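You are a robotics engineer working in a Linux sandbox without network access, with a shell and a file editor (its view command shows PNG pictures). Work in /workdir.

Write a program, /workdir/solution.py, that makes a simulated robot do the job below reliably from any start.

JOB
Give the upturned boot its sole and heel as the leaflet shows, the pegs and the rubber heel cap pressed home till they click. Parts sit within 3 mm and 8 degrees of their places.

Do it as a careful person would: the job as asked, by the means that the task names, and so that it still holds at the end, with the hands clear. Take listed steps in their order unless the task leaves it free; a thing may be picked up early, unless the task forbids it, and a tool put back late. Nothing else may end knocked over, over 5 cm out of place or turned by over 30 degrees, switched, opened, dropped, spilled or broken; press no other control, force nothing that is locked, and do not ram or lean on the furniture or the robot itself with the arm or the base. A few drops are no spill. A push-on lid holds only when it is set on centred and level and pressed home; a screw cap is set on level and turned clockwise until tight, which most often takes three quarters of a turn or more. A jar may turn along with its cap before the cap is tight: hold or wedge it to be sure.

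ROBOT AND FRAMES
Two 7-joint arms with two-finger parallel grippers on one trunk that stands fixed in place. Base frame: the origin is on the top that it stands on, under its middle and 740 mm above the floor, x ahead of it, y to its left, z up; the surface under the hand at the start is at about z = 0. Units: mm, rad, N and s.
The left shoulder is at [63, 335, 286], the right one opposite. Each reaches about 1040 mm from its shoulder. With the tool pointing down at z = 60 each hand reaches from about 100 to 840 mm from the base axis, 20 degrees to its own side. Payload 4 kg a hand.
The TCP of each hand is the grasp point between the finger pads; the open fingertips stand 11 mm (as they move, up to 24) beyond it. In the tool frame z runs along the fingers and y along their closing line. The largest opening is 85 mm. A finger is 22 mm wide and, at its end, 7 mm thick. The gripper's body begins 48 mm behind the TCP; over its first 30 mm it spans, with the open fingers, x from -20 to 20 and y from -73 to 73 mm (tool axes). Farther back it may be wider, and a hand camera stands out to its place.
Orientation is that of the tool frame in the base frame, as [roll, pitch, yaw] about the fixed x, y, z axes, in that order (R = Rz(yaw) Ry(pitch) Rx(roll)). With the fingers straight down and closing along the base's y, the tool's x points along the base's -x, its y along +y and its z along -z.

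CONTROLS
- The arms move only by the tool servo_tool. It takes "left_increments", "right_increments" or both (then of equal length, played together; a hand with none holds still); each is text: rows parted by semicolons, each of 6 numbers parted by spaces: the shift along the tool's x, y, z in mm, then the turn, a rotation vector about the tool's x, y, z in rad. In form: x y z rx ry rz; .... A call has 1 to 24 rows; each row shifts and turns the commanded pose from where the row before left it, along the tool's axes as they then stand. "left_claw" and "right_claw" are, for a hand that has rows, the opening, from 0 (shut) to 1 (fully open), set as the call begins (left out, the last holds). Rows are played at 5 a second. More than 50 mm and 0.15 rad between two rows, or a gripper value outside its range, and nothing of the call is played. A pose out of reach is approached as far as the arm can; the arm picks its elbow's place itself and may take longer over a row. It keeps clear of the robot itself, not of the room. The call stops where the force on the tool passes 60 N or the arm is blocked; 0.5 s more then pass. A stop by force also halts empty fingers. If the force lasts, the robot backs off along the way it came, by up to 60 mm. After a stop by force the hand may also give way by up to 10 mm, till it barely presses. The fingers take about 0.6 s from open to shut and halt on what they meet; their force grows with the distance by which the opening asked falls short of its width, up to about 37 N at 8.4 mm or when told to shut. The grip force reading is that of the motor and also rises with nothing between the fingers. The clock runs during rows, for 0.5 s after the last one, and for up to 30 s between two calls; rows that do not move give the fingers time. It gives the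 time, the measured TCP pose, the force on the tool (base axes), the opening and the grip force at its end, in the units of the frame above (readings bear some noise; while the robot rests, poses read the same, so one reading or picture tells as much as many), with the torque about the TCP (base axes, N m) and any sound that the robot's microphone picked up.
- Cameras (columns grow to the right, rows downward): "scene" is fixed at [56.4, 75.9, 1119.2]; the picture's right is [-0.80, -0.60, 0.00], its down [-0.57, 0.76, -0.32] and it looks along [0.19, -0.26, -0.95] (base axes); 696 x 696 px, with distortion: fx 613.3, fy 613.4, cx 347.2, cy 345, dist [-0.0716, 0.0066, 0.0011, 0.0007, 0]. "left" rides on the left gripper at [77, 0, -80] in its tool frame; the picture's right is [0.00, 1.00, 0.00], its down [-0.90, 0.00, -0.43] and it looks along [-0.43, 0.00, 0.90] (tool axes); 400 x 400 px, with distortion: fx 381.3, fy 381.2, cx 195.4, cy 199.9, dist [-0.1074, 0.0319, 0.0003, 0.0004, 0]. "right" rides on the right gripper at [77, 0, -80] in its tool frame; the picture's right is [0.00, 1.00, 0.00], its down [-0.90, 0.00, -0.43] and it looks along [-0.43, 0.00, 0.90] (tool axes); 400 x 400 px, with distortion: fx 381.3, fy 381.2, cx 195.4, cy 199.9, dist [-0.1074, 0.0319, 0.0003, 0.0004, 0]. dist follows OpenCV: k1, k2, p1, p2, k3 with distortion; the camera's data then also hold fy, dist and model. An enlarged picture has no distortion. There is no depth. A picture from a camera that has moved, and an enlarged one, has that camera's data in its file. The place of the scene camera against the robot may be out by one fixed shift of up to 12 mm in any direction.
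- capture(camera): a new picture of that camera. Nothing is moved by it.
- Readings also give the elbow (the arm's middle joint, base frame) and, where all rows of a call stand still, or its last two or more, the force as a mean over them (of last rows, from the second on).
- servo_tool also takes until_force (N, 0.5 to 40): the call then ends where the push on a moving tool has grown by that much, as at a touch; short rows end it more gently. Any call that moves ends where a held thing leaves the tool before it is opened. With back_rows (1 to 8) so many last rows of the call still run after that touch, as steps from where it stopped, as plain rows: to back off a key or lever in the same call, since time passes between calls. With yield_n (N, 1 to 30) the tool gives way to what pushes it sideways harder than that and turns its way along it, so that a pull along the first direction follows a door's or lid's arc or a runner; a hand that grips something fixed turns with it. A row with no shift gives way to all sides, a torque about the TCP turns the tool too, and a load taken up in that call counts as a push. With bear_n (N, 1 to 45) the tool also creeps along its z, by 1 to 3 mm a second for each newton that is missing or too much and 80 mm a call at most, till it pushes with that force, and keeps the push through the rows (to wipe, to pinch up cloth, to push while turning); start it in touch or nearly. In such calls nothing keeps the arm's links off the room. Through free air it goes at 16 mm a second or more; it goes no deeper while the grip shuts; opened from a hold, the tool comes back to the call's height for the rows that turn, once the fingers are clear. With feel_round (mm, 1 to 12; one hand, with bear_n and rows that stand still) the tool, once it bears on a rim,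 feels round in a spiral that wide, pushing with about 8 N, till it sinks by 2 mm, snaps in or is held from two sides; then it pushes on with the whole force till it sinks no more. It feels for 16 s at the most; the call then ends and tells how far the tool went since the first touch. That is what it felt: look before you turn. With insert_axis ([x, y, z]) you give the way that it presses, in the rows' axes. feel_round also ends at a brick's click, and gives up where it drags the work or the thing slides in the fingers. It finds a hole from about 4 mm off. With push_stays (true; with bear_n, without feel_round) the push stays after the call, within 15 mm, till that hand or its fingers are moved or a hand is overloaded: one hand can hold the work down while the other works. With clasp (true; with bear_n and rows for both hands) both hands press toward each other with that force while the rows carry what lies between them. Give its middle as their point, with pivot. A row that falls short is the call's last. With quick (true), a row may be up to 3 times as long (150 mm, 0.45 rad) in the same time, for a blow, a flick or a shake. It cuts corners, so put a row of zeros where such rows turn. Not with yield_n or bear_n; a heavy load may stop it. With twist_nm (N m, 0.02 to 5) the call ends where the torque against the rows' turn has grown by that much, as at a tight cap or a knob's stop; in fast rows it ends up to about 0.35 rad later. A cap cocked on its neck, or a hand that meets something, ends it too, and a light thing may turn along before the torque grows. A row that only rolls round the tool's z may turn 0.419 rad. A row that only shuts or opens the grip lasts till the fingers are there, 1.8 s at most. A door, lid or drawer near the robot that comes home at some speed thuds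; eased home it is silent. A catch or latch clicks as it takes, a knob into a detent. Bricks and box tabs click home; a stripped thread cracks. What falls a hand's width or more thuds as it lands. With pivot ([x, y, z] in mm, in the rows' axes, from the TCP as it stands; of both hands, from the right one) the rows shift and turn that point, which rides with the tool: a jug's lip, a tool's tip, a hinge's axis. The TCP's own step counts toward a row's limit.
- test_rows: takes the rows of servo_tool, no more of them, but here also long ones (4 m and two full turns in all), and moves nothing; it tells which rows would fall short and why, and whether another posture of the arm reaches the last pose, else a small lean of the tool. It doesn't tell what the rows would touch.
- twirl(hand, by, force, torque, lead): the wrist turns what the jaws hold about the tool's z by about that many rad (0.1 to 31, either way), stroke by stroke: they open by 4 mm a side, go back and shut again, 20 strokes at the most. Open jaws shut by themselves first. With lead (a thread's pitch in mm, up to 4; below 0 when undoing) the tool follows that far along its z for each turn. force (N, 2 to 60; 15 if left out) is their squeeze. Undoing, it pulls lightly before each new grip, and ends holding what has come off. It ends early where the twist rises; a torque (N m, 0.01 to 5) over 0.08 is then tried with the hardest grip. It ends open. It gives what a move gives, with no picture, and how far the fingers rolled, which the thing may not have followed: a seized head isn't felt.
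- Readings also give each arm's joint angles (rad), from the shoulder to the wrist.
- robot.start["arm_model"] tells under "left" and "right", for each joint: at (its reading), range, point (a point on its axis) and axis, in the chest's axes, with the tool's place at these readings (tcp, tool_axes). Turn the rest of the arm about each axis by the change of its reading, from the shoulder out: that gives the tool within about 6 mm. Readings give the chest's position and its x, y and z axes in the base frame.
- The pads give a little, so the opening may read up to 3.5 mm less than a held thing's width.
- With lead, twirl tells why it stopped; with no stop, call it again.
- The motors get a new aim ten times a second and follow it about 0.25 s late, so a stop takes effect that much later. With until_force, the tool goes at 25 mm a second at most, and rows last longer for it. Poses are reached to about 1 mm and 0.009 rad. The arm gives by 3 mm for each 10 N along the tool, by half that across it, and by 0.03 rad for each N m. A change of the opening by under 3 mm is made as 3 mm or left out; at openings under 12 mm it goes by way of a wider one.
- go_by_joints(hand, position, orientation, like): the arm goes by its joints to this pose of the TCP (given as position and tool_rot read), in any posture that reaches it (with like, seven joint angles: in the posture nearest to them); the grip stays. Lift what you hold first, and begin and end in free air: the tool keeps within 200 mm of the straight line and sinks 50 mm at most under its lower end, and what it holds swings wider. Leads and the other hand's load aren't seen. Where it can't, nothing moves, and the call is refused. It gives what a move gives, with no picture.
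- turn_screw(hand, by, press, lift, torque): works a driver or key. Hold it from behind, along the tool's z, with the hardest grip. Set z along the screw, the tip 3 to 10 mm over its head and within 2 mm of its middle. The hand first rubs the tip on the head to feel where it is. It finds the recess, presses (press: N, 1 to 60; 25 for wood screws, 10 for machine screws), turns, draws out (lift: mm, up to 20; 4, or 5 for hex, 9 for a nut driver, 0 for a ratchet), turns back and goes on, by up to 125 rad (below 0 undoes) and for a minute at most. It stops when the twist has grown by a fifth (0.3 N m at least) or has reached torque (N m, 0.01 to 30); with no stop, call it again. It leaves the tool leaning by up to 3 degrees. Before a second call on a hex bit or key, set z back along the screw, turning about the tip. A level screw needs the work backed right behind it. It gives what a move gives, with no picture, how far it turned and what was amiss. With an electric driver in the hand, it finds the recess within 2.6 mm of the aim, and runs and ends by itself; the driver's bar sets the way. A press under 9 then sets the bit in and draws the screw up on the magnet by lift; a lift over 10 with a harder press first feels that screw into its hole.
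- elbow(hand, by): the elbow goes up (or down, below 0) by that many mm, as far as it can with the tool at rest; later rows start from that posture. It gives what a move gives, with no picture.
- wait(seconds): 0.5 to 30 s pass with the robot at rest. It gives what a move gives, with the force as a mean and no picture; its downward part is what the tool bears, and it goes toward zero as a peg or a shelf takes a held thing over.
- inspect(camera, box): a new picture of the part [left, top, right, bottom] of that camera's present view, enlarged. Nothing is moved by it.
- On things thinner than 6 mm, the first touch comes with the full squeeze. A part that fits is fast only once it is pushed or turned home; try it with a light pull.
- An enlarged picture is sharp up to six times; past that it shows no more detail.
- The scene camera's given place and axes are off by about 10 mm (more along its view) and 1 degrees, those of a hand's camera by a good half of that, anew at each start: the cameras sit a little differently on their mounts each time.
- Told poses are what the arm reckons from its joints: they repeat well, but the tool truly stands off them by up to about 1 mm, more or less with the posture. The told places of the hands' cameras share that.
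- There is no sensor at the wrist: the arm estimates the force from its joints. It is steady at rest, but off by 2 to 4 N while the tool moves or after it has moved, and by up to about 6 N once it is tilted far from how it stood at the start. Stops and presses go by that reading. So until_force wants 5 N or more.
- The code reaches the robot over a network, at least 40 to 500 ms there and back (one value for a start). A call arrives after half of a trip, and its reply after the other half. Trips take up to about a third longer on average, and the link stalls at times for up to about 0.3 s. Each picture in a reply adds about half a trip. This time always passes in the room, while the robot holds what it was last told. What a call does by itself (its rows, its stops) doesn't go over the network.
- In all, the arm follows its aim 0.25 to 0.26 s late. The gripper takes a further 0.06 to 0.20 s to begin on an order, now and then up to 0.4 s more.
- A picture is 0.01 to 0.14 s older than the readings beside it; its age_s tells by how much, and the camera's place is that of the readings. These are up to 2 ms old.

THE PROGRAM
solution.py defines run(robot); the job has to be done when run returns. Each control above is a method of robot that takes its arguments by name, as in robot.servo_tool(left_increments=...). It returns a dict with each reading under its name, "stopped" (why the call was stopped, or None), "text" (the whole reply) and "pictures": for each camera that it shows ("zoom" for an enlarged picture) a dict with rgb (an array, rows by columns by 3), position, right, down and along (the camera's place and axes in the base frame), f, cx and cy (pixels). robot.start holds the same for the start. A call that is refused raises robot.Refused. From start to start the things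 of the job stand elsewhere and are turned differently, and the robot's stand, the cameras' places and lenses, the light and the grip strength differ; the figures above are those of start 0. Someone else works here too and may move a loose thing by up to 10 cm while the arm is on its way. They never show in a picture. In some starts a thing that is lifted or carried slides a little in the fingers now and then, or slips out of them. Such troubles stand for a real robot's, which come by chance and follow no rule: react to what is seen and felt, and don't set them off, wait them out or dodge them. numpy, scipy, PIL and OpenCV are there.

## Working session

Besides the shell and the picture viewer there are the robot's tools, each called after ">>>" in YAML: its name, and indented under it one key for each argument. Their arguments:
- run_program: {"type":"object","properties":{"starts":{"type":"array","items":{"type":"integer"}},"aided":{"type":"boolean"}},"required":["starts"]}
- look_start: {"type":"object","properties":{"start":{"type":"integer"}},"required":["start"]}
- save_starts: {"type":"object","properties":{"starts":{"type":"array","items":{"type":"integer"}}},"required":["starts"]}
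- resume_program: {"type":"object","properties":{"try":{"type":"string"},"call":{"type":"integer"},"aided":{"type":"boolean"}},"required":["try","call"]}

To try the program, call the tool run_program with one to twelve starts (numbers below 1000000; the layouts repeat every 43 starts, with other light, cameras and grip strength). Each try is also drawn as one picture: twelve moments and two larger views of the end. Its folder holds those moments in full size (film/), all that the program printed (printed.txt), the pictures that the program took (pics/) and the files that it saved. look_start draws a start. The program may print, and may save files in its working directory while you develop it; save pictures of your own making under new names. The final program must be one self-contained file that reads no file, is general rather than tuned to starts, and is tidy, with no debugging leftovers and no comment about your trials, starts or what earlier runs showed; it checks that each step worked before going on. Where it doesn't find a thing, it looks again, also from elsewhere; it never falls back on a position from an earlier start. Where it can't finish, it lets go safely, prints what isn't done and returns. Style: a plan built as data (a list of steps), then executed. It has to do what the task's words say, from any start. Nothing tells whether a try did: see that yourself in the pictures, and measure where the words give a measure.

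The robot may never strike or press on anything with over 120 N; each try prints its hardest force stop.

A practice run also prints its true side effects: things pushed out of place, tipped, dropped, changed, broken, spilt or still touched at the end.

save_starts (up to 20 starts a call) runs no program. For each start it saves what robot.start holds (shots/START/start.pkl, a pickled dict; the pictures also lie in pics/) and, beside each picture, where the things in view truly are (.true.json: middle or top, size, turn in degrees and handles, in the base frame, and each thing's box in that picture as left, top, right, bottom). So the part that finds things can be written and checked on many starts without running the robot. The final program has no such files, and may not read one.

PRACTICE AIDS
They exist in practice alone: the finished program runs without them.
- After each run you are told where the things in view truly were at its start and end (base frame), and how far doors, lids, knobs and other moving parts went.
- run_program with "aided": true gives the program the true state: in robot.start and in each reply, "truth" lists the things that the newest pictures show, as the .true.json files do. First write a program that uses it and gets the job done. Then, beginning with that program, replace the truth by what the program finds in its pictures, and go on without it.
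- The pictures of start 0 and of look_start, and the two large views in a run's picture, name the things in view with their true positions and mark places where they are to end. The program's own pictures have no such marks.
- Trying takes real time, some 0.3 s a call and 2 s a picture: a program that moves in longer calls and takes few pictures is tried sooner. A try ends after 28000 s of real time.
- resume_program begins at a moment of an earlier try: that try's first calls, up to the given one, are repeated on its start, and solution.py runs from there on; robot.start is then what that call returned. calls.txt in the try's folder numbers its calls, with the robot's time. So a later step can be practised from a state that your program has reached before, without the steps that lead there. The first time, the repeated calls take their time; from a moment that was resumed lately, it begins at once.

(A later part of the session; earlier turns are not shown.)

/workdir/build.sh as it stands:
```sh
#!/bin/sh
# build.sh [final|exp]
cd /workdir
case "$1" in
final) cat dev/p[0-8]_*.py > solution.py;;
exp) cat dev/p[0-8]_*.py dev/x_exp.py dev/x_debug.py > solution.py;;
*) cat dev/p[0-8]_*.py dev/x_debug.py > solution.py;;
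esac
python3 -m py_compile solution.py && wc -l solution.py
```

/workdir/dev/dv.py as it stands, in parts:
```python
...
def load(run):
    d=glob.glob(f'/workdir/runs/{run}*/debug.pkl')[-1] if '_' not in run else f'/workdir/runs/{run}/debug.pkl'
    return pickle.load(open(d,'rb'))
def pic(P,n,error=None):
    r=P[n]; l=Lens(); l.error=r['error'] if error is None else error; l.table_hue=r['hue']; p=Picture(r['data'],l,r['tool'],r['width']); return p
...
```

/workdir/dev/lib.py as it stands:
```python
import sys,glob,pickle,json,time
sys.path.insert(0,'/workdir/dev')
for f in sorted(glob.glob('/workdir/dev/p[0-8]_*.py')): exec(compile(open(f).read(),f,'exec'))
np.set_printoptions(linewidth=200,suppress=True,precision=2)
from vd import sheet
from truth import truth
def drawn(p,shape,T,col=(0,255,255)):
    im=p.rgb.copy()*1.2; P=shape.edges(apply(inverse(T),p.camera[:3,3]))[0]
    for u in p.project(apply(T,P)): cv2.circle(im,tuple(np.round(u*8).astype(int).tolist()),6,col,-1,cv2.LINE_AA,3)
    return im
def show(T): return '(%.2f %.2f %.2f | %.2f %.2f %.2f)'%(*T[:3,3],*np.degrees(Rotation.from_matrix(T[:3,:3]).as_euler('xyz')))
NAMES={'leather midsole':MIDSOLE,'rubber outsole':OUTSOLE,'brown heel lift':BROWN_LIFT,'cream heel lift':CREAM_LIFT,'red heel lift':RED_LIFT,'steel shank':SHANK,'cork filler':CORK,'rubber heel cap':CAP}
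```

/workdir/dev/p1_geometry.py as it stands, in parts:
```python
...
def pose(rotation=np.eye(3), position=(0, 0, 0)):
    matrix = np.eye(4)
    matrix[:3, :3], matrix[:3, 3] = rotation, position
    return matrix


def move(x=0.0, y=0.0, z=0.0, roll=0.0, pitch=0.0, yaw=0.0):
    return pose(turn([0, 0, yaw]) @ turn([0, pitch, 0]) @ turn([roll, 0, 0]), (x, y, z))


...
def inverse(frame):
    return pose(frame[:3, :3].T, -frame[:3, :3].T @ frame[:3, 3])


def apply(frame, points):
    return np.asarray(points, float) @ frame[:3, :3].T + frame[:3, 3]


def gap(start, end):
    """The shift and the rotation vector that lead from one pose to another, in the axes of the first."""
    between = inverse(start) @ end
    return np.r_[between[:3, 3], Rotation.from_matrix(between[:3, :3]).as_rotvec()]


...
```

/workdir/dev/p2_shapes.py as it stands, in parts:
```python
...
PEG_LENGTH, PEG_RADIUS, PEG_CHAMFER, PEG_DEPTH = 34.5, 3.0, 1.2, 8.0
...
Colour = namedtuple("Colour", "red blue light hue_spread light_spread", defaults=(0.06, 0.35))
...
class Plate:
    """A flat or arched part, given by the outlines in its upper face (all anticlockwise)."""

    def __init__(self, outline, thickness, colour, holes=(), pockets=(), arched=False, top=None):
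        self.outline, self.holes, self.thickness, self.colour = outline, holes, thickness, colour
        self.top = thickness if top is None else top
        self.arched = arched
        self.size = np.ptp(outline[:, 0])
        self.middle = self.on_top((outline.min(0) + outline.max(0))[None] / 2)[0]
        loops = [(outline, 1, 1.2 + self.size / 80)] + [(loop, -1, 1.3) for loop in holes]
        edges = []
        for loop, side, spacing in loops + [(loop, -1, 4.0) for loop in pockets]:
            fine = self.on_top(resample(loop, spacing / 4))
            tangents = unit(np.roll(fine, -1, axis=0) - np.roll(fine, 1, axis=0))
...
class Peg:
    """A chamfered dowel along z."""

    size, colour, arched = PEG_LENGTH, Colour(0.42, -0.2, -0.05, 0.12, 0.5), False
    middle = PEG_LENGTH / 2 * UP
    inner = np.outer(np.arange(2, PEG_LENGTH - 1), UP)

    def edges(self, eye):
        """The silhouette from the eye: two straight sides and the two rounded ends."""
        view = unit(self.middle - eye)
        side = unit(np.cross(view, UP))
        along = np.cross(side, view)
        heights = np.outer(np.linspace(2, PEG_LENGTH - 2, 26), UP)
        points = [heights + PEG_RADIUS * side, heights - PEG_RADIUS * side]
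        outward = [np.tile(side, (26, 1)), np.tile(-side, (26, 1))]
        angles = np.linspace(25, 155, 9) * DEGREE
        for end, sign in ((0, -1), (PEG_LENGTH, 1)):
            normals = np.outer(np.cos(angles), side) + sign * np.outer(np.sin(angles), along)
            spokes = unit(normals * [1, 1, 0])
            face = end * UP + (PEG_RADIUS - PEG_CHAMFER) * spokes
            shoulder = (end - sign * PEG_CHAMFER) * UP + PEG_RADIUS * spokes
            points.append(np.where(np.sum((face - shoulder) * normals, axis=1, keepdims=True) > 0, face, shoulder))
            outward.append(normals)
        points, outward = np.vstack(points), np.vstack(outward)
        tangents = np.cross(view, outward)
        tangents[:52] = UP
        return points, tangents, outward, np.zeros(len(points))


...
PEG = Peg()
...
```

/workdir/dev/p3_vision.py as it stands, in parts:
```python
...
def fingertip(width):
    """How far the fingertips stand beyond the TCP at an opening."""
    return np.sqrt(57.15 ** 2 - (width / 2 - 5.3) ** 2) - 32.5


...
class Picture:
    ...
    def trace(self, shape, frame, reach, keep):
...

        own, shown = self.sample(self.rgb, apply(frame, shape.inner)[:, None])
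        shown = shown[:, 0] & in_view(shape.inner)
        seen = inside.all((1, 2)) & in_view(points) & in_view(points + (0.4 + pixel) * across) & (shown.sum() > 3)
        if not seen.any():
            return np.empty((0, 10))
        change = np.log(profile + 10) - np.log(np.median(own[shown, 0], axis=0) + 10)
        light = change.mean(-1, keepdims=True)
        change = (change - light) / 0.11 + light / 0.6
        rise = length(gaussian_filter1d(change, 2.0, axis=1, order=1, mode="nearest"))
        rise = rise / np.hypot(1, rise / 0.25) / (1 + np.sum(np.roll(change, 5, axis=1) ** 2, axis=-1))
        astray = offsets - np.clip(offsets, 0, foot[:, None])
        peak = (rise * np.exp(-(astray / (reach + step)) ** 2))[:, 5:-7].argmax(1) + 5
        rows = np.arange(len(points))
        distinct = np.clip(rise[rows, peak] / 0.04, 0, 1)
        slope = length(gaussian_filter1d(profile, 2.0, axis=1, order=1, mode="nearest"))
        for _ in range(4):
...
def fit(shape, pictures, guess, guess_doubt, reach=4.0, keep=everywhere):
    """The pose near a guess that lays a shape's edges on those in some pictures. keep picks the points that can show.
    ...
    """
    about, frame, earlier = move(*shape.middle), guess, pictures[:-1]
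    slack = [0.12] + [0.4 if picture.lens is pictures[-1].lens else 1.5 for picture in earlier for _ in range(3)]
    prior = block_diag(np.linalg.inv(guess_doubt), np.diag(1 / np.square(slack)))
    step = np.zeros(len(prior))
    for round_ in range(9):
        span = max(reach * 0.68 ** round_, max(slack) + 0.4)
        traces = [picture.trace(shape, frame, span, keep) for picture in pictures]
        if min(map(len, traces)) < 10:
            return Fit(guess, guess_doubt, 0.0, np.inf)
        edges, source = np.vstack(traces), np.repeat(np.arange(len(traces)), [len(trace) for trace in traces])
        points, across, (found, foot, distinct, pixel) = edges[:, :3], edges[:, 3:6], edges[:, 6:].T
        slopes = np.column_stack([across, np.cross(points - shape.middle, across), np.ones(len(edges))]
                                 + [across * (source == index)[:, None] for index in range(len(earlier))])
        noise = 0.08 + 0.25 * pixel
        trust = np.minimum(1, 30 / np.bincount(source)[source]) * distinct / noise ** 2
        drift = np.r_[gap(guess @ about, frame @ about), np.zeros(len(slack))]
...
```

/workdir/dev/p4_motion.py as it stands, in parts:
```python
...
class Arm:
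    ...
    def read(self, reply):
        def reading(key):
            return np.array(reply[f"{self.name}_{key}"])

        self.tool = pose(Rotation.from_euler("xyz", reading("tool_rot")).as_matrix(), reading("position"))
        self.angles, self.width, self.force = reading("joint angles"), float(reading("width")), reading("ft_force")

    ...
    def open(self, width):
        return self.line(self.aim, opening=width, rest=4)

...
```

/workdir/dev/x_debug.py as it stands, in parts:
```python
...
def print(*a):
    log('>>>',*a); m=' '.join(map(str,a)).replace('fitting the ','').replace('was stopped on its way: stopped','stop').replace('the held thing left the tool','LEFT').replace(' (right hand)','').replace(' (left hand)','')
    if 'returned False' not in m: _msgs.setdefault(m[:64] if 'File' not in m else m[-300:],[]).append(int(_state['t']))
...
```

```bash
cd /workdir && cat dev/p8_*.py dev/x_debug.py dev/x_exp.py dev/off.py dev/lg.sh dev/dv.py
```

```text
ATTEMPTS = 12


def persist(name, attempt, *arguments):
    """Repeats an attempt until it tells of success."""
    for _ in range(ATTEMPTS):
        try:
            if attempt(*arguments):
                return
        except Trouble as trouble:
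            print(f"{name}: {trouble}")
    raise Trouble(f"{name} did not succeed")


def prepare(bench):
    persist("the survey of the table", bench.survey)
    for arm in bench.arms.values():
        persist(f"truing the {arm.name} camera", bench.true_camera, arm)


def execute(bench, plan):
    """Carries out the steps in their order. Gives the fitter that was at work last, and the steps that are not done."""
    for number, step in enumerate(plan):
        fitter = Fitter(bench, step)
        try:
            persist(f"fitting the {step.name}", fitter.attempt)
        except Trouble:
            return fitter, plan[number:]
        if step.shape is PEG:
            bench.room.pegs.append(step.seat[:2, 3])
    return fitter, []


def run(robot):
    bench, undone = Bench(robot), PLAN
    try:
        prepare(bench)
        fitter, undone = execute(bench, PLAN)
        fitter.recover()
        if fitter.held is not None:
            fitter.set_down()
        bench.active.line(raised(bench.active.aim, 60), until_force=10)
    except Trouble as trouble:
        print(f"Stopped: {trouble}.")
    print(f"Not done: {', '.join(step.name for step in undone)}." if undone else "The sole and the heel are fitted.")


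# ---- development harness
import warnings as _w; _w.simplefilter('ignore')
import pickle as _pk, time as _time, traceback as _tb, builtins as _bi
np.set_printoptions(linewidth=200, suppress=True, precision=2)
_log=open('log.txt','w'); _state={'t':0,'calls':0}; _sum=[]
def log(*a): _bi.print(*a,file=_log); _log.flush()
_msgs={}
def print(*a):
    log('>>>',*a); m=' '.join(map(str,a)).replace('fitting the ','').replace('was stopped on its way: stopped','stop').replace('the held thing left the tool','LEFT').replace(' (right hand)','').replace(' (left hand)','')
    if 'returned False' not in m: _msgs.setdefault(m[:64] if 'File' not in m else m[-300:],[]).append(int(_state['t']))
def show(T): return '(%.2f %.2f %.2f | %.2f %.2f %.2f)'%(*T[:3,3],*np.degrees(Rotation.from_matrix(T[:3,:3]).as_euler('xyz')))
_NAME={id(v):k for k,v in list(globals().items()) if isinstance(v,(Plate,Peg))}
_pics=[]; _fits=[]; _rooms=[]
_pinit=Picture.__init__
def _init(self,data,lens,tool=None,width=None,*a,**k):
    _pinit(self,data,lens,tool,width,*a,**k); self.n=len(_pics)
    _pics.append(dict(data=data,tool=tool,width=width,error=lens.error.copy(),hue=lens.table_hue.copy()))
Picture.__init__=_init
_fit=fit
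def fit(shape,picture,guess,guess_doubt,*a,**k):
    f=_fit(shape,picture,guess,guess_doubt,*a,**k)
    _fits.append((_NAME.get(id(shape)),[p.n for p in picture],guess,guess_doubt,tuple(f),[p.lens.error.copy() for p in picture],a[0] if a else 4))
    g=gap(guess@move(*shape.middle),f.pose@move(*shape.middle))
    log('   fit%d %s p%s %s sup %.2f moved %s'%(len(_fits)-1,_NAME.get(id(shape)),[p.n for p in picture],show(f.pose),f.support,g*[1,1,1,57.3,57.3,57.3]))
    return f
_call=Arm.call
def _c(self,control,**a):
    r=_call(self,control,**a); self._last=(control,a,r); _state['t']=r['t']; _state['calls']+=1; return r
Arm.call=_c
def _wrap(name):
    f=getattr(Arm,name)
    def g(self,target,*a,**k):
        try: return f(self,target,*a,**k)
        finally:
            if hasattr(self,'_last'):
                c,aa,r=self._last; e=gap(target,self.tool)
                extra=' '.join(l for l in r['text'].split('\n') if not l.startswith(('left_','right_','left joints','right joints','chest','t:','stopped')))
                log('  %s %s t%.0f #%d %s err %s w%.1f F%s %s %s %s'%(self.name[0],name,r['t'],_state['calls']+len(_pics)-2,target[:3,3].round(1),e*[1,1,1,57.3,57.3,57.3],self.width,self.force.round(0),{a:(round(float(b),1) if np.isscalar(b) else '') for a,b in k.items() if a!='rest'} or '',(r['stopped'] or '')[:150],extra))
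    setattr(Arm,name,g)
_wrap('line'); _wrap('travel')
_follow=Arm.follow
def _fo(self,poses,**k):
    r=_follow(self,poses,**k)
    if len(poses)==21 and not k: print('wiggle'); log(gap(poses[-1],self.tool).round(2),self.force.round(0),r['stopped'])
    return r
Arm.follow=_fo
def _dumpstate(b,name):
    st=dict(call=_state['calls']+len(_pics)-2+_state.get('offset',0),room=dict(vars(b.room)),boots=b.boots,active=b.active.name,unseen=b.unseen,
        overviews=[(_pics[p.n]['data'],'left' if p.lens is b.left.lens else 'right',p.tool,p.width,p.clear.astype(np.float16)) for p in b.overviews],
        arms={n:dict(aim=a.aim,barred=a.barred,lens=dict(vars(a.lens))) for n,a in b.arms.items()})
    _states[name]=st; return st['call']
_states={}
_finit=Fitter.__init__
def _fi(self,bench,step):
    log('STEP',step.name,'call',_dumpstate(bench,step.name)); _finit(self,bench,step)
Fitter.__init__=_fi
_fatt=Fitter.attempt
def _fa(self):
    r=_fatt(self)
    if not r: print(self.step.name+': attempt returned False')
    return r
Fitter.attempt=_fa
_cg=Fitter.choose_grip
def _cgw(self):
    t=_time.time(); out=_cg(self); log('  grip',out[0].name,show(out[1].tool),'pitch',out[1].pitch,'cost %.1f'%out[1].cost,'side',self.found.side,'cpu %.1f'%(_time.time()-t)); return out
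Fitter.choose_grip=_cgw
for _n in ('set_down','press'):
    def _w(self,_f=getattr(Fitter,_n),_n=_n):
        print(self.step.name+': '+_n); return _f(self)
    setattr(Fitter,_n,_w)
class _Proxy:
    def __init__(s,robot,start): s._r=robot; s.start=start
    def __getattr__(s,k): return getattr(s._r,k)
def restore(robot,run,name):
    states,start=_pk.load(open(f'/workdir/runs/{run}/states.pkl','rb')); st=states[name]
    b=Bench(_Proxy(robot,start)); vars(b.room).update(st['room']); b.boots=st['boots']; b.active=b.arms[st['active']]; b.unseen=st['unseen']
    for n,a in b.arms.items():
        if n+'_position' in robot.start: a.read(robot.start)
        a.aim=st['arms'][n]['aim']; a.barred=st['arms'][n]['barred']; vars(a.lens).update(st['arms'][n]['lens'])
    for data,n,tool,width,clear in st['overviews']:
        p=Picture(data,b.arms[n].lens,tool,width); p.clear=np.float32(clear); b.overviews.append(p)
    for a in b.arms.values(): a.call('wait',seconds=0.5)
    _state['start']=start
    return b,PLAN[[s.name for s in PLAN].index(name):]
ATTEMPTS=7
_run=globals().get('experiment',run)
def run(robot):
    t=_time.time()
    try: _run(robot)
    except Exception: print(_tb.format_exc()[-700:])
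    _pk.dump((_pics,_fits),open('debug.pkl','wb')); _pk.dump((_states,_state.get('start',dict(robot.start))),open('states.pkl','wb')); _bi.print(' | '.join('%s @%d%s'%(m,ts[0],'x%d'%len(ts) if len(ts)>1 else '') for m,ts in _msgs.items()))
def experiment(robot):
    b=Bench(robot); L,R=b.left,b.right
    def go(a,T): 
        a.call('go_by_joints',hand=a.name,position=T[:3,3].tolist(),orientation=Rotation.from_matrix(T[:3,:3]).as_euler('xyz').tolist(),like=a.linkage.solve(T).tolist()); a.aim=T
    go(L,move(330,230,470)@downward(0,0))
    go(L,L.viewpoint(np.array([330,-170,420.]),400,90*DEGREE,-65*DEGREE))
    out=[]
    for yaw in (0,90,45):
        go(R,move(330,-170,300)@downward(yaw*DEGREE)); p=L.look(); out.append((p.n,R.tool))
    _pk.dump(out,open('hand.pkl','wb'))
from dv import *
class Fake:
    class Refused(Exception): pass
    def __init__(s,start): s.start=start
def bench_at(run,name):
    states,start=pickle.load(open(f'/workdir/runs/{run}/states.pkl','rb')); st=states[name]
    b=Bench(Fake(start)); vars(b.room).update(st['room']); b.boots=st['boots']; b.active=b.arms[st['active']]; b.unseen=st['unseen']
    for n,a in b.arms.items():
        a.aim=a.tool=st['arms'][n]['aim']; vars(a.lens).update(st['arms'][n]['lens']); s=a.linkage.solve(a.aim); a.angles=a.angles if s is None else s
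    return b
def put(a,tool,width=None):
    a.aim=a.tool=tool; a.angles=a.linkage.solve(tool); a.width=width or a.width
#!/bin/sh
# lg.sh RUN_startN 'step regex' [max lines]
awk -v p="$2" '/^STEP/{on=($0~p)} on' /workdir/runs/$1/log.txt | sed -e 's/stopped in row/row/; s/(right hand)//; s/(left hand)//; s/; the commanded pose.*line, as[a-z ]*//; s/; the commanded pose is now the measured one//; s/the force on the tool changed by as much as was asked/FORCE/; s/  */ /g' | cut -c1-${4:-210} | head -${3:-60}
from lib import *
def load(run):
    d=glob.glob(f'/workdir/runs/{run}*/debug.pkl')[-1] if '_' not in run else f'/workdir/runs/{run}/debug.pkl'
    return pickle.load(open(d,'rb'))
def pic(P,n,error=None):
    r=P[n]; l=Lens(); l.error=r['error'] if error is None else error; l.table_hue=r['hue']; p=Picture(r['data'],l,r['tool'],r['width']); return p
if __name__=='__main__':
    P,F=load(sys.argv[1]); ims=[]
    for a in sys.argv[2:]:
        if a[0]=='p': im=pic(P,int(a[1:])).rgb*1.2
        else:
            k=0 if a[-1]=='a' else -1; name,n,g,gd,f,e=F[int(a.rstrip('a'))][:6]; im=drawn(pic(P,n[k],e[k]),globals()[name],f[0])
        im=np.ascontiguousarray(im); cv2.putText(im,a,(3,16),0,0.6,(255,0,0),2); ims.append(im)
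    sheet(ims,'/workdir/pics/a.png',min(4,len(ims)),380,1)
```

```bash
cd /workdir && ls runs | tail -12; cat dev/refit.py; for s in 1 3 6 8 10 11 14 15; do echo "== $s"; grep -h "PEG p" runs/025_start$s/log.txt | head -9 | cut -c1-150; done
```

```text
025_start1
025_start10
025_start11
025_start14
025_start15
025_start3
025_start6
025_start8
026_start1
027_start17
028_start17
029_start17
from dv import *
P,F=load(sys.argv[1]); ims=[]
for i in (map(int,sys.argv[2:]) if len(sys.argv)>2 else range(len(F))):
    name,n,g,gd,f,e=F[i][:6]; s=globals()[name]; p=[pic(P,a,b) for a,b in zip(n,e)]
    reach=F[i][6] if len(F[i])>6 else 3
    r=fit(s,p,g,gd,reach); print(i,name,'old %.2f new %.2f'%(f[2],r.support),gap(f[0]@move(*s.middle),r.pose@move(*s.middle))*[1,1,1,57,57,57])
== 1
   fit21 PEG p[25] (202.22 -35.13 3.40 | 0.02 0.03 103.44) sup 1.00 moved [-0.04 -0.07  0.01  0.18 -0.04  0.  ]
   fit22 PEG p[26] (202.53 -35.02 48.18 | 0.02 0.16 103.44) sup 0.95 moved [-0.48 -0.09  0.18 -0.    0.13 -0.  ]
   fit23 PEG p[27] (254.85 153.81 162.73 | 0.01 0.03 75.25) sup 0.90 moved [-0.19 -0.3   0.05 -0.08  0.05  0.  ]
   fit24 PEG p[28] (202.69 -36.17 70.43 | 0.15 0.24 103.54) sup 1.00 moved [-0.46  0.49  0.29  0.49  0.09 -0.02]
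   fit25 PEG p[29] (254.97 153.73 162.62 | 0.15 0.13 74.72) sup 0.00 moved [0. 0. 0. 0. 0. 0.]
   fit26 PEG p[29] (254.97 153.73 162.62 | 0.15 0.13 74.72) sup 0.00 moved [0. 0. 0. 0. 0. 0.]
   fit27 PEG p[29] (254.97 153.73 162.62 | 0.15 0.13 74.72) sup 0.00 moved [0. 0. 0. 0. 0. 0.]
   fit30 PEG p[32] (211.85 -74.08 3.42 | 0.08 -0.08 103.44) sup 1.00 moved [ 0.6  -0.49 -0.17  0.03  1.07 -0.  ]
   fit31 PEG p[33] (211.72 -74.12 49.09 | 0.15 -0.18 103.44) sup 1.00 moved [-0.12  0.23  0.07  0.07 -0.1   0.  ]
== 3
   fit22 PEG p[26] (190.00 -226.01 4.03 | -0.16 -0.12 61.86) sup 1.00 moved [ 0.65 -0.47  0.06  0.21  0.3  -0.  ]
   fit23 PEG p[27] (190.11 -226.35 50.03 | -0.21 -0.08 61.86) sup 0.00 moved [0. 0. 0. 0. 0. 0.]
   fit24 PEG p[27] (190.11 -226.35 50.03 | -0.21 -0.08 61.86) sup 0.00 moved [0. 0. 0. 0. 0. 0.]
   fit25 PEG p[27] (190.11 -226.35 50.03 | -0.21 -0.08 61.86) sup 0.00 moved [0. 0. 0. 0. 0. 0.]
   fit26 PEG p[29] (130.04 -149.49 -1.31 | 0.49 -0.02 36.00) sup 0.93 moved [-0.26 -0.26 -1.31  0.49 -0.02 -0.  ]
   fit27 PEG p[30] (129.69 -148.03 -0.50 | 2.67 -1.09 35.99) sup 0.99 moved [ 0.26  0.74  0.78  2.18 -1.06  0.02]
   fit28 PEG p[30, 31] (130.00 -149.03 -1.02 | 0.76 -0.45 36.02) sup 1.00 moved [-0.15 -0.4  -0.98 -1.91  0.64  0.  ]
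   fit29 PEG p[32] (130.36 -149.07 44.53 | 0.68 -0.49 36.02) sup 1.00 moved [ 0.25 -0.07  0.05 -0.03 -0.07 -0.  ]
   fit30 PEG p[33] (255.01 54.38 162.43 | 0.18 0.29 59.97) sup 1.00 moved [-0.18 -0.07 -0.1   0.01  0.08 -0.  ]
== 6
   fit23 PEG p[27] (203.49 -115.62 2.49 | 0.37 0.09 106.96) sup 0.78 moved [ 2.01 -1.67 -0.79  0.74 -0.13  0.  ]
   fit24 PEG p[28] (203.99 -115.32 47.69 | 0.37 0.09 106.96) sup 0.00 moved [0. 0. 0. 0. 0. 0.]
   fit25 PEG p[28] (203.99 -115.32 47.69 | 0.37 0.09 106.96) sup 0.00 moved [0. 0. 0. 0. 0. 0.]
   fit26 PEG p[28] (203.99 -115.32 47.69 | 0.37 0.09 106.96) sup 0.00 moved [0. 0. 0. 0. 0. 0.]
   fit27 PEG p[30] (158.66 -2.18 -0.97 | -0.01 0.37 35.99) sup 0.80 moved [ 0.25  0.14 -0.97 -0.01  0.37 -0.01]
   fit28 PEG p[30] (158.66 -2.14 -0.58 | -0.01 0.38 35.99) sup 0.80 moved [-2.25 -1.94 -0.58 -0.01  0.38 -0.01]
   fit29 PEG p[30] (158.66 -2.17 -0.86 | -0.12 0.35 17.99) sup 0.80 moved [-3.09  0.45 -0.86 -0.12  0.35 -0.01]
   fit30 PEG p[31] (157.64 -4.94 -10.75 | -0.85 2.06 35.97) sup 0.81 moved [-1.87 -1.39 -9.8  -0.84  1.69 -0.01]
   fit31 PEG p[31, 32] (157.99 -5.14 -10.52 | -1.02 1.03 35.99) sup 0.44 moved [ -0.49  -1.05 -10.55  -0.17  -1.02   0.  ]
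== 8
   fit23 PEG p[27] (134.69 -108.09 2.27 | 0.33 0.72 88.87) sup 0.93 moved [ 2.43 -0.49 -0.97  0.37  0.3   0.  ]
   fit24 PEG p[28] (134.17 -110.17 49.29 | 0.48 1.26 88.90) sup 1.00 moved [-2.15  0.34  1.59  0.15  0.55 -0.04]
   fit25 PEG p[29] (305.77 54.14 162.69 | 0.29 -0.11 75.21) sup 1.00 moved [-0.17  0.13 -0.04  0.19  0.01  0.01]
   fit28 PEG p[32] (133.25 -150.47 3.56 | -0.24 -0.16 88.80) sup 1.00 moved [-0.1  -0.13  0.    1.53 -0.1   0.  ]
   fit29 PEG p[33] (132.95 -150.07 48.26 | -0.24 -0.16 88.80) sup 0.00 moved [0. 0. 0. 0. 0. 0.]
   fit30 PEG p[33] (132.95 -150.07 48.26 | -0.24 -0.16 88.80) sup 0.00 moved [0. 0. 0. 0. 0. 0.]
   fit31 PEG p[33] (132.95 -150.07 48.26 | -0.24 -0.16 88.80) sup 0.00 moved [0. 0. 0. 0. 0. 0.]
   fit32 PEG p[35] (250.86 -149.10 -5.49 | 0.47 -0.85 36.01) sup 0.97 moved [ 0.32  0.37 -5.5   0.47 -0.85  0.01]
   fit33 PEG p[36] (253.80 -146.65 -6.66 | 0.57 -5.51 35.72) sup 0.74 moved [ 2.4   0.22 -1.29  0.08 -4.66 -0.24]
== 10
   fit21 PEG p[25] (141.06 23.17 3.03 | -0.02 0.13 68.46) sup 0.83 moved [ 2.64  0.34 -0.79 -0.04  0.48  0.  ]
   fit22 PEG p[26] (141.20 22.87 48.23 | -0.30 0.70 68.34) sup 0.00 moved [0. 0. 0. 0. 0. 0.]
   fit23 PEG p[26] (141.20 22.87 48.23 | -0.30 0.70 68.34) sup 0.00 moved [0. 0. 0. 0. 0. 0.]
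   fit24 PEG p[26] (141.20 22.87 48.23 | -0.30 0.70 68.34) sup 0.00 moved [0. 0. 0. 0. 0. 0.]
   fit25 PEG p[28] (128.71 116.85 -0.76 | -0.23 0.17 36.00) sup 0.79 moved [ 0.13 -0.17 -0.76 -0.23  0.17 -0.  ]
   fit26 PEG p[28] (128.70 116.80 -1.15 | -0.25 0.11 24.00) sup 0.79 moved [ 0.7   3.07 -1.15 -0.25  0.11 -0.  ]
   fit27 PEG p[28] (128.71 116.87 -0.61 | -0.27 0.09 18.00) sup 0.79 moved [-3.11  0.13 -0.61 -0.27  0.09 -0.  ]
   fit28 PEG p[29] (128.78 116.98 -0.55 | -0.34 0.23 36.01) sup 1.00 moved [ 0.16  0.1   0.21 -0.12  0.06  0.01]
   fit29 PEG p[29, 30] (128.97 116.97 -8.53 | 1.09 -1.11 36.00) sup 0.90 moved [-0.26 -0.55 -8.54  1.43 -1.34  0.01]
== 11
   fit22 PEG p[26] (104.59 -125.50 2.62 | -0.12 0.55 63.33) sup 0.90 moved [ 1.91  0.41 -0.82  0.    0.3   0.  ]
   fit23 PEG p[27] (104.40 -127.00 49.10 | -0.23 0.99 63.30) sup 1.00 moved [-1.71 -0.56  1.27 -0.12  0.44 -0.03]
   fit24 PEG p[28] (255.00 104.56 162.99 | 0.21 0.09 44.88) sup 1.00 moved [-0.46  0.57  0.11  0.33  0.19  0.06]
   fit27 PEG p[31] (86.41 -162.59 3.82 | 0.19 -0.27 63.38) sup 1.00 moved [ 0.61  0.13  0.12 -0.17 -0.06 -0.  ]
   fit28 PEG p[32] (86.11 -163.29 49.12 | 0.19 -0.27 63.38) sup 0.00 moved [0. 0. 0. 0. 0. 0.]
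   fit29 PEG p[32] (86.11 -163.29 49.12 | 0.19 -0.27 63.38) sup 0.00 moved [0. 0. 0. 0. 0. 0.]
   fit30 PEG p[32] (86.11 -163.29 49.12 | 0.19 -0.27 63.38) sup 0.00 moved [0. 0. 0. 0. 0. 0.]
   fit31 PEG p[34] (160.63 -209.80 -3.44 | 0.33 -0.48 35.99) sup 0.97 moved [-0.41 -0.1  -3.44  0.33 -0.48 -0.01]
   fit32 PEG p[35] (160.65 -209.65 -2.06 | 0.24 -0.19 35.99) sup 1.00 moved [ 0.21  0.15  1.38 -0.09  0.3   0.01]
== 14
   fit22 PEG p[26] (204.07 -214.03 3.63 | -0.03 -0.35 75.38) sup 1.00 moved [-0.69  0.09 -0.14 -0.15 -0.16 -0.  ]
   fit23 PEG p[27] (203.57 -214.23 48.93 | -0.03 -0.35 75.38) sup 0.00 moved [0. 0. 0. 0. 0. 0.]
   fit24 PEG p[27] (203.57 -214.23 48.93 | -0.03 -0.35 75.38) sup 0.00 moved [0. 0. 0. 0. 0. 0.]
   fit25 PEG p[27] (203.57 -214.23 48.93 | -0.03 -0.35 75.38) sup 0.00 moved [0. 0. 0. 0. 0. 0.]
   fit26 PEG p[29] (128.82 -149.24 -9.92 | 0.43 0.05 36.01) sup 0.94 moved [-0.12  1.05 -9.92  0.43  0.05  0.01]
   fit27 PEG p[30] (129.16 -149.19 -16.72 | -1.31 0.34 36.02) sup 0.71 moved [ 0.4   0.31 -6.82 -1.74  0.29  0.01]
   fit28 PEG p[30, 31] (129.84 -150.76 -0.29 | -1.00 0.44 36.01) sup 1.00 moved [ 0.2  -0.48 -0.29  0.31  0.11 -0.01]
   fit29 PEG p[32] (129.45 -150.47 44.81 | -0.94 0.55 36.00) sup 0.00 moved [0. 0. 0. 0. 0. 0.]
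   fit30 PEG p[32] (129.45 -150.47 44.81 | -0.94 0.55 36.00) sup 0.00 moved [0. 0. 0. 0. 0. 0.]
== 15
   fit22 PEG p[26] (253.42 -24.82 2.84 | 0.34 0.41 68.85) sup 0.80 moved [ 1.99 -1.72 -0.77  0.35  0.3  -0.  ]
   fit23 PEG p[27] (253.00 -25.47 48.74 | 0.39 0.37 68.85) sup 0.00 moved [0. 0. 0. 0. 0. 0.]
   fit24 PEG p[27] (253.00 -25.47 48.74 | 0.39 0.37 68.85) sup 0.00 moved [0. 0. 0. 0. 0. 0.]
   fit25 PEG p[27] (253.00 -25.47 48.74 | 0.39 0.37 68.85) sup 0.00 moved [0. 0. 0. 0. 0. 0.]
   fit26 PEG p[29] (131.00 -43.82 -1.50 | -179.50 89.71 -71.49) sup 0.43 moved [ 4.59  0.47 -1.76 -0.01  0.29 -0.  ]
   fit27 PEG p[29] (126.34 -29.07 -3.13 | 0.60 0.19 36.00) sup 0.94 moved [ 0.12  0.22 -3.13  0.6   0.19 -0.  ]
   fit28 PEG p[30] (126.61 -28.95 -2.53 | 0.67 -0.16 36.00) sup 0.99 moved [ 0.18 -0.07  0.59  0.07 -0.35  0.  ]
   fit29 PEG p[30, 31] (126.83 -29.99 -0.44 | 0.77 -0.01 36.00) sup 1.00 moved [ 0.01  0.15 -0.44  0.1   0.15  0.  ]
   fit30 PEG p[32] (127.53 -29.64 44.76 | 0.82 -0.04 36.00) sup 0.00 moved [0. 0. 0. 0. 0. 0.]
```

```bash
cd /workdir && ./build.sh && cd dev && python3 dv.py 025_start10 21 22 && cp ../pics/a.png ../pics/b1.png && python3 dv.py 025_start8 23 24 25 29 && python3 -c "
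import cv2,numpy as np
a=cv2.imread('/workdir/pics/b1.png');b=cv2.imread('/workdir/pics/a.png')
a=np.pad(a,((0,0),(0,b.shape[1]-a.shape[1]),(0,0)));cv2.imwrite('/workdir/pics/a.png',np.vstack([a,b]))"
```

```text
1742 solution.py
```

View /workdir/pics/a.png

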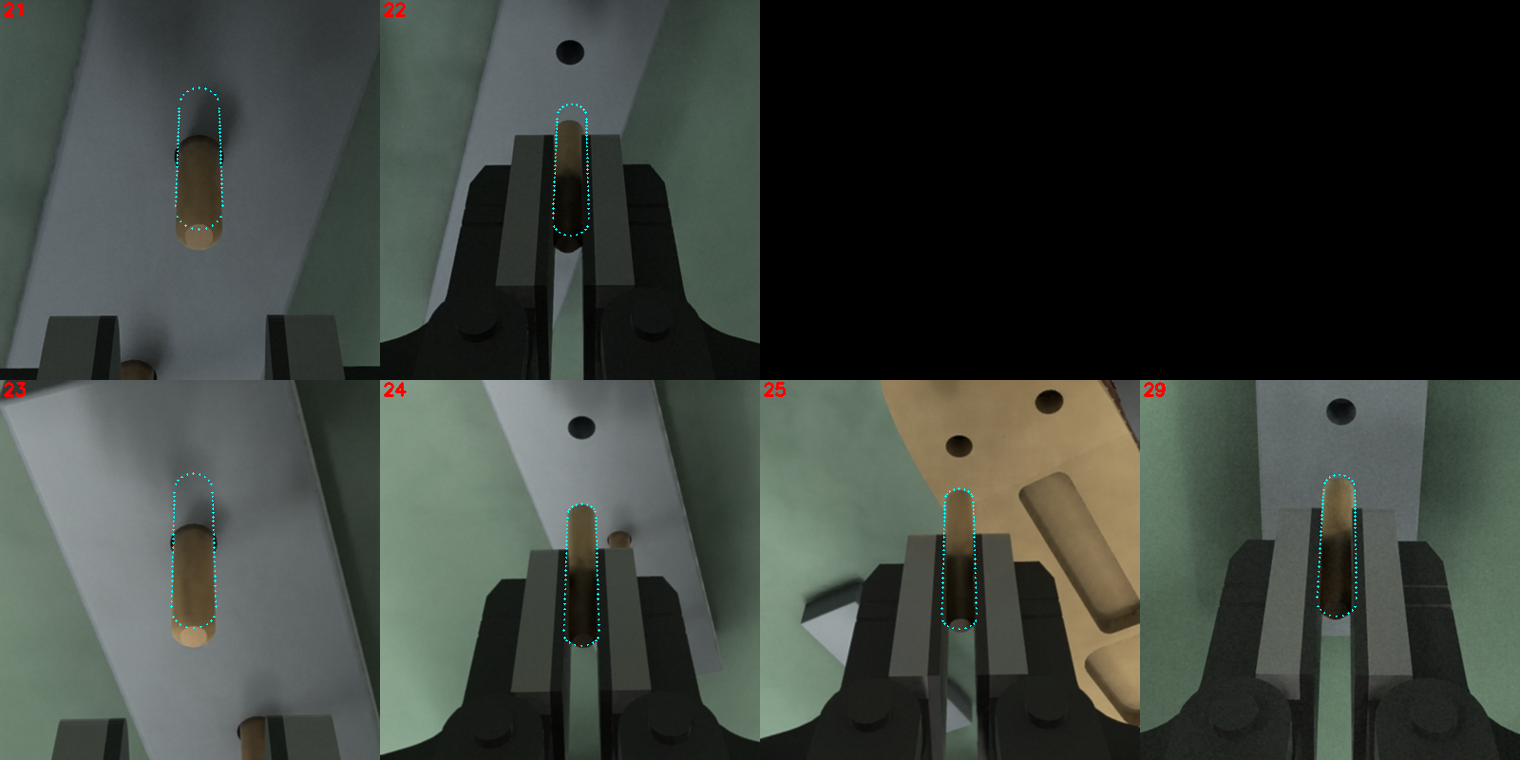

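```bash
cd /workdir && python3 - <<'E'
import re
def sub(f,a,b):
    s=open(f).read(); assert s.count(a)==1,(f,a,s.count(a)); open(f,'w').write(s.replace(a,b))
sub('dev/p2_shapes.py','''    """A flat or arched part, given by the outlines in its upper face (all anticlockwise)."""

''','''    """A flat or arched part, given by the outlines in its upper face (all anticlockwise)."""

    shading = 0.6       # how much the log of the brightness varies over it

''')
sub('dev/p2_shapes.py','size, colour, arched = PEG_LENGTH, Colour(0.42, -0.2, -0.05, 0.12, 0.5), False','size, colour, arched, shading = PEG_LENGTH, Colour(0.42, -0.2, -0.05, 0.12, 0.5), False, 3.0')
sub('dev/p3_vision.py','light / 0.6','light / shape.shading')
sub('dev/p3_vision.py','if min(map(len, traces)) < 10:','if min(map(len, traces)) < 6:')
E
./build.sh; cd dev; cat > t6.py <<'E'
from dv import *
for run in sys.argv[1:]:
    P,F=load(run)
    for i in range(len(F)):
        name,n,g,gd,f,e=F[i][:6]
        if name!='PEG' or len(n)>1: continue
        p=[pic(P,a,b) for a,b in zip(n,e)]; r0=P[n[0]]
        if r0['width']>30: continue
        if r0['width']>10: keep=above_block; kind='hover'
        else:
            held=inverse(r0['tool'])@g; kind='hand'
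            def keep(points):
                x,_,z=np.moveaxis(apply(held,points),-1,0); return (np.abs(x)>13)|(z>fingertip(r0['width'])+2)
        if kind=='hand' and F[i][6]>3: continue
        r=fit(PEG,p,g,gd,F[i][6],keep); print(run,i,kind,'old %.2f new %.2f'%(f[2],r.support),gap(g@move(*PEG.middle),r.pose@move(*PEG.middle))[:3])
E
python3 t6.py 025_start{1,3,6,8,10,11,14,15} | awk '{k=$3; if(c[$1 k]++<2) print}'
```

```text
1744 solution.py
025_start1 21 hover old 1.00 new 0.98 [-0.09 -0.07  0.02]
025_start1 22 hand old 0.95 new 0.95 [-0.48 -0.09  0.18]
025_start1 23 hand old 0.90 new 1.00 [-0.18 -0.34  0.03]
025_start1 30 hover old 1.00 new 0.95 [ 0.59 -0.48 -0.17]
025_start3 22 hover old 1.00 new 0.98 [ 0.66 -0.46  0.06]
025_start3 23 hand old 0.00 new 1.00 [0.5  0.36 0.35]
025_start3 29 hand old 1.00 new 1.00 [ 0.25 -0.07  0.05]
025_start3 33 hover old 1.00 new 0.98 [-0.13 -0.32 -0.05]
025_start6 23 hover old 0.78 new 1.00 [-0.18  0.02 -0.02]
025_start6 24 hand old 0.00 new 1.00 [-1.92  1.8   1.58]
025_start6 35 hand old 1.00 new 1.00 [-0.83 -0.95  0.7 ]
025_start6 39 hover old 1.00 new 1.00 [ 0.68 -0.46 -0.35]
025_start8 23 hover old 0.93 new 1.00 [ 0.05  0.17 -0.04]
025_start8 24 hand old 1.00 new 1.00 [-2.15  0.34  1.59]
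025_start8 25 hand old 1.00 new 0.95 [-0.16  0.11 -0.06]
025_start8 28 hover old 1.00 new 0.98 [-0.1  -0.13  0.  ]
025_start10 21 hover old 0.83 new 0.98 [ 0.16 -0.31 -0.05]
025_start10 22 hand old 0.00 new 0.00 [0. 0. 0.]
025_start10 30 hand old 0.00 new 0.00 [-0.01  0.01  0.  ]
025_start11 22 hover old 0.90 new 1.00 [-0.21 -0.14  0.04]
025_start11 23 hand old 1.00 new 1.00 [-1.71 -0.56  1.27]
025_start11 24 hand old 1.00 new 0.95 [-0.46  0.57  0.11]
025_start11 27 hover old 1.00 new 1.00 [0.61 0.13 0.12]
025_start14 22 hover old 1.00 new 1.00 [-0.69  0.09 -0.14]
025_start14 23 hand old 0.00 new 1.00 [0.63 0.12 0.31]
025_start14 29 hand old 0.00 new 1.00 [-0.1   0.76  0.36]
025_start14 107 hover old 1.00 new 1.00 [-0.05 -0.03 -0.02]
025_start15 22 hover old 0.80 new 1.00 [-0.05  0.07 -0.01]
025_start15 23 hand old 0.00 new 1.00 [-1.04  1.74  1.08]
025_start15 30 hand old 0.00 new 1.00 [-0.34  0.42  0.1 ]
```

```bash
cd /workdir && dev/lg.sh 025_start11 'outsole' 42 190; sed -n 1,3p runs/025_start11/calls.txt | cut -c1-300; grep -n "grip" runs/025_start11/calls.txt | head -3 | cut -c1-300
```

```text
STEP rubber outsole call 194
 l travel t447 #196 [313.7 157.3 189.7] err [ 0.13 0.2 0.04 -0.04 0.11 0.01] w71.3 F[ 1. 2. -1.] 
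 l line t449 #197 [313.7 157.3 189.7] err [-0.06 0.1 -0.03 -0.04 0.11 0.01] w85.3 F[ 1. 2. -1.] {'opening': 85.0} 
 fit69 OUTSOLE p[65] (319.78 97.01 15.25 | 8.83 4.55 93.72) sup 0.87 moved [ 0.3 -0.97 8.31 8.92 4.37 -2.63]
 fit70 OUTSOLE p[65] (306.15 246.72 52.06 | -35.50 17.72 -86.56) sup 0.67 moved [ 8.05 2.6 24.32 -34.82 17.92 3.03]
 fit71 OUTSOLE p[65] (325.19 102.01 -19.79 | 2.40 -17.55 95.17) sup 0.63 moved [-1.95 -3.44 3.83 2.15 -0.38 -0.78]
 fit72 OUTSOLE p[65] (306.37 250.83 -21.32 | -30.16 -13.01 -86.79) sup 0.67 moved [ -1.01 2.23 -6.16 -30.87 4.79 -1.53]
 fit73 OUTSOLE p[65] (319.78 97.06 15.42 | 8.74 4.64 93.71) sup 0.87 moved [ -2.13 -0.98 8.09 9.14 -12.7 -1.3 ]
 fit74 OUTSOLE p[65] (304.95 252.22 28.65 | -19.24 18.96 -84.91) sup 0.58 moved [ 2.11 1.47 1.47 -18.96 1.9 -0.56]
 fit75 None p[65] (319.91 97.59 15.69 | 7.12 1.43 93.66) sup 0.68 moved [ 1.99 -0.85 -0.78 7.14 1.28 -2.43]
 fit76 None p[65] (308.36 245.75 55.16 | 20.30 14.58 -86.40) sup 0.60 moved [ 4.95 -1.91 20.71 20.5 14. -4.95]
 fit77 None p[65] (320.16 97.71 14.65 | 5.41 -0.56 94.05) sup 0.63 moved [ 2.39 -0.64 0.26 5.07 16.52 -2.71]
 fit78 None p[65] (305.17 242.59 37.43 | 11.75 17.98 -83.97) sup 0.61 moved [ 5.64 -2.55 -3.31 11.38 35.05 -3.57]
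 fit79 None p[65] (319.67 96.70 14.74 | 7.61 5.02 93.01) sup 0.72 moved [ 2.61 -1.37 -6.21 8.16 -12.35 -2.13]
 fit80 None p[65] (310.75 241.52 77.77 | -4.22 29.14 -84.69) sup 0.51 moved [-6.01 1.34 24.33 -3.93 11.97 -0.19]
 fit81 OUTSOLE p[66] (319.78 97.00 15.54 | 9.33 4.63 93.76) sup 0.92 moved [-0.02 -0.01 0.17 0.49 0.09 0.03]
 grip left (63.48 -1.14 24.20 | 180.00 -0.23 180.00) pitch 10 cost 0.3 side 1 cpu 0.1
 l travel t471 #204 [327.6 166.6 78.3] err [-0.43 0.08 0.46 -0.29 0.09 0.22] w85.3 F[-0. -0. -1.] 
 l line t472 #205 [327.6 166.6 78.3] err [-0.31 -0.1 0.34 -0.17 0.09 0.22] w66.2 F[-0. -0. -1.] {'opening': 66.5} 
 fit82 OUTSOLE p[66, 67] (320.02 97.11 14.97 | 8.60 4.24 93.68) sup 0.93 moved [ 0.06 -0.22 0.04 -0.72 -0.41 -0.02]
 l line t474 #207 [324.1 164.4 57.6] err [-0.14 -0.1 -0.4 -0.33 0.2 0.26] w66.2 F[-0. -0. 1.] {'until_force': 15.0} 
 l line t476 #208 [320.6 162.3 34. ] err [-0.25 -0.02 -0.05 -0.33 0.2 0.26] w66.2 F[-0. 1. -0.] {'until_force': 8.0} 
 l line t478 #209 [320.6 162.3 34. ] err [-0.06 -0.4 -0.8 -0.09 -0.29 0.07] w46.4 F[ 0. -1. 1.] {'opening': 45.5} 
 l line t480 #210 [320.6 162.3 79. ] err [ 0.19 -0.36 -0.27 -0.1 -0.31 0.18] w46.4 F[-0. 1. -2.] 
 fit83 None p[68] (321.47 96.76 59.87 | 9.11 5.03 94.16) sup 0.92 moved [-0.03 -1.03 -0.57 0.46 0.87 0.47]
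 l travel t495 #213 [266.8 63.2 214.7] err [-0.61 -0.23 0.06 -0.26 -0.09 0.31] w46.4 F[-0. 1. -1.] 
 fit84 None p[69] (267.29 127.20 188.81 | 0.67 -0.46 -90.08) sup 0.94 moved [-1.36 0.16 0.06 0.4 -0.36 0.12]
 l line t496 #215 [266.8 61.8 198.8] err [ 0.24 -0.21 0.19 -0.04 -0.1 0.2 ] w46.4 F[-0. 0. 0.] {'until_force': 8.0} 
 l line t498 #216 [266.8 61.8 189.8] err [ 0.04 -0.01 0.09 -0.04 -0.1 0.2 ] w46.4 F[ 1. 0. -1.] {'until_force': 7.0} 
 fit85 None p[70] (267.30 126.49 168.41 | 0.34 2.85 -90.16) sup 0.97 moved [ 0.57 -0.07 0.1 0.3 2.95 -0.08]
>>> wiggle [ 0.4 -0.33 0.37 -0. -0. 0. ] [-1. -0. -1.] None
 fit86 None p[71] (267.47 127.10 169.49 | 0.40 4.19 -90.30) sup 0.97 moved [ 0.43 0.17 -0.43 0.27 4.38 -0.27]
>>> fitting the rubber outsole: its holes missed the pegs
 l line t506 #220 [266.9 63. 188.9] err [ 0.2 -0.22 0.38 -0.13 -0.07 0.18] w29.2 F[-1. -1. -1.] {'opening': 0.0} 
 l line t508 #221 [266.9 63. 223.9] err [ 0.38 -0.53 0.07 -0.13 -0.07 0.18] w29.2 F[-1. 1. -4.] {'until_force': 15.0} 
 l travel t522 #223 [331.1 168.7 100.4] err [ 0.06 -0.52 0.02 0.15 -0.01 -0.2 ] w29.2 F[ 0. -0. -1.] 
 fit87 None p[72] (334.84 103.89 93.28 | 11.68 15.64 97.26) sup 0.95 moved [ 0.92 0.01 -2.16 0.55 3.32 0.85]
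 l travel t535 #226 [267.1 66.2 214.1] err [ 0.37 -0.23 0.15 -0.1 0.02 -0.01] w29.2 F[-1. 1. -1.] 
 fit88 None p[73] (266.66 127.92 188.44 | 0.48 -0.14 -89.95) sup 0.95 moved [-1.03 -0.31 -0.54 0.39 -0.16 -0.09]
 l line t537 #228 [267.5 65.1 198.7] err [ 0.2 -0.41 -0.02 0.04 0.04 0.09] w29.2 F[-1. -0. -2.] {'until_force': 8.0} 
 l line t539 #229 [267.5 65.1 189.7] err [-0.39 0.58 -0.55 0.03 0.21 0.03] w29.2 F[-1. -1. 0.] {'until_force': 7.0} 
 fit89 None p[74] (268.17 126.12 169.02 | 0.26 3.53 -90.40) sup 0.98 moved [ 0.76 -0.15 -0.82 0.29 3.32 -0.47]
1 9.7 s go_by_joints
2 9.9 s capture
3 17.8 s go_by_joints
```

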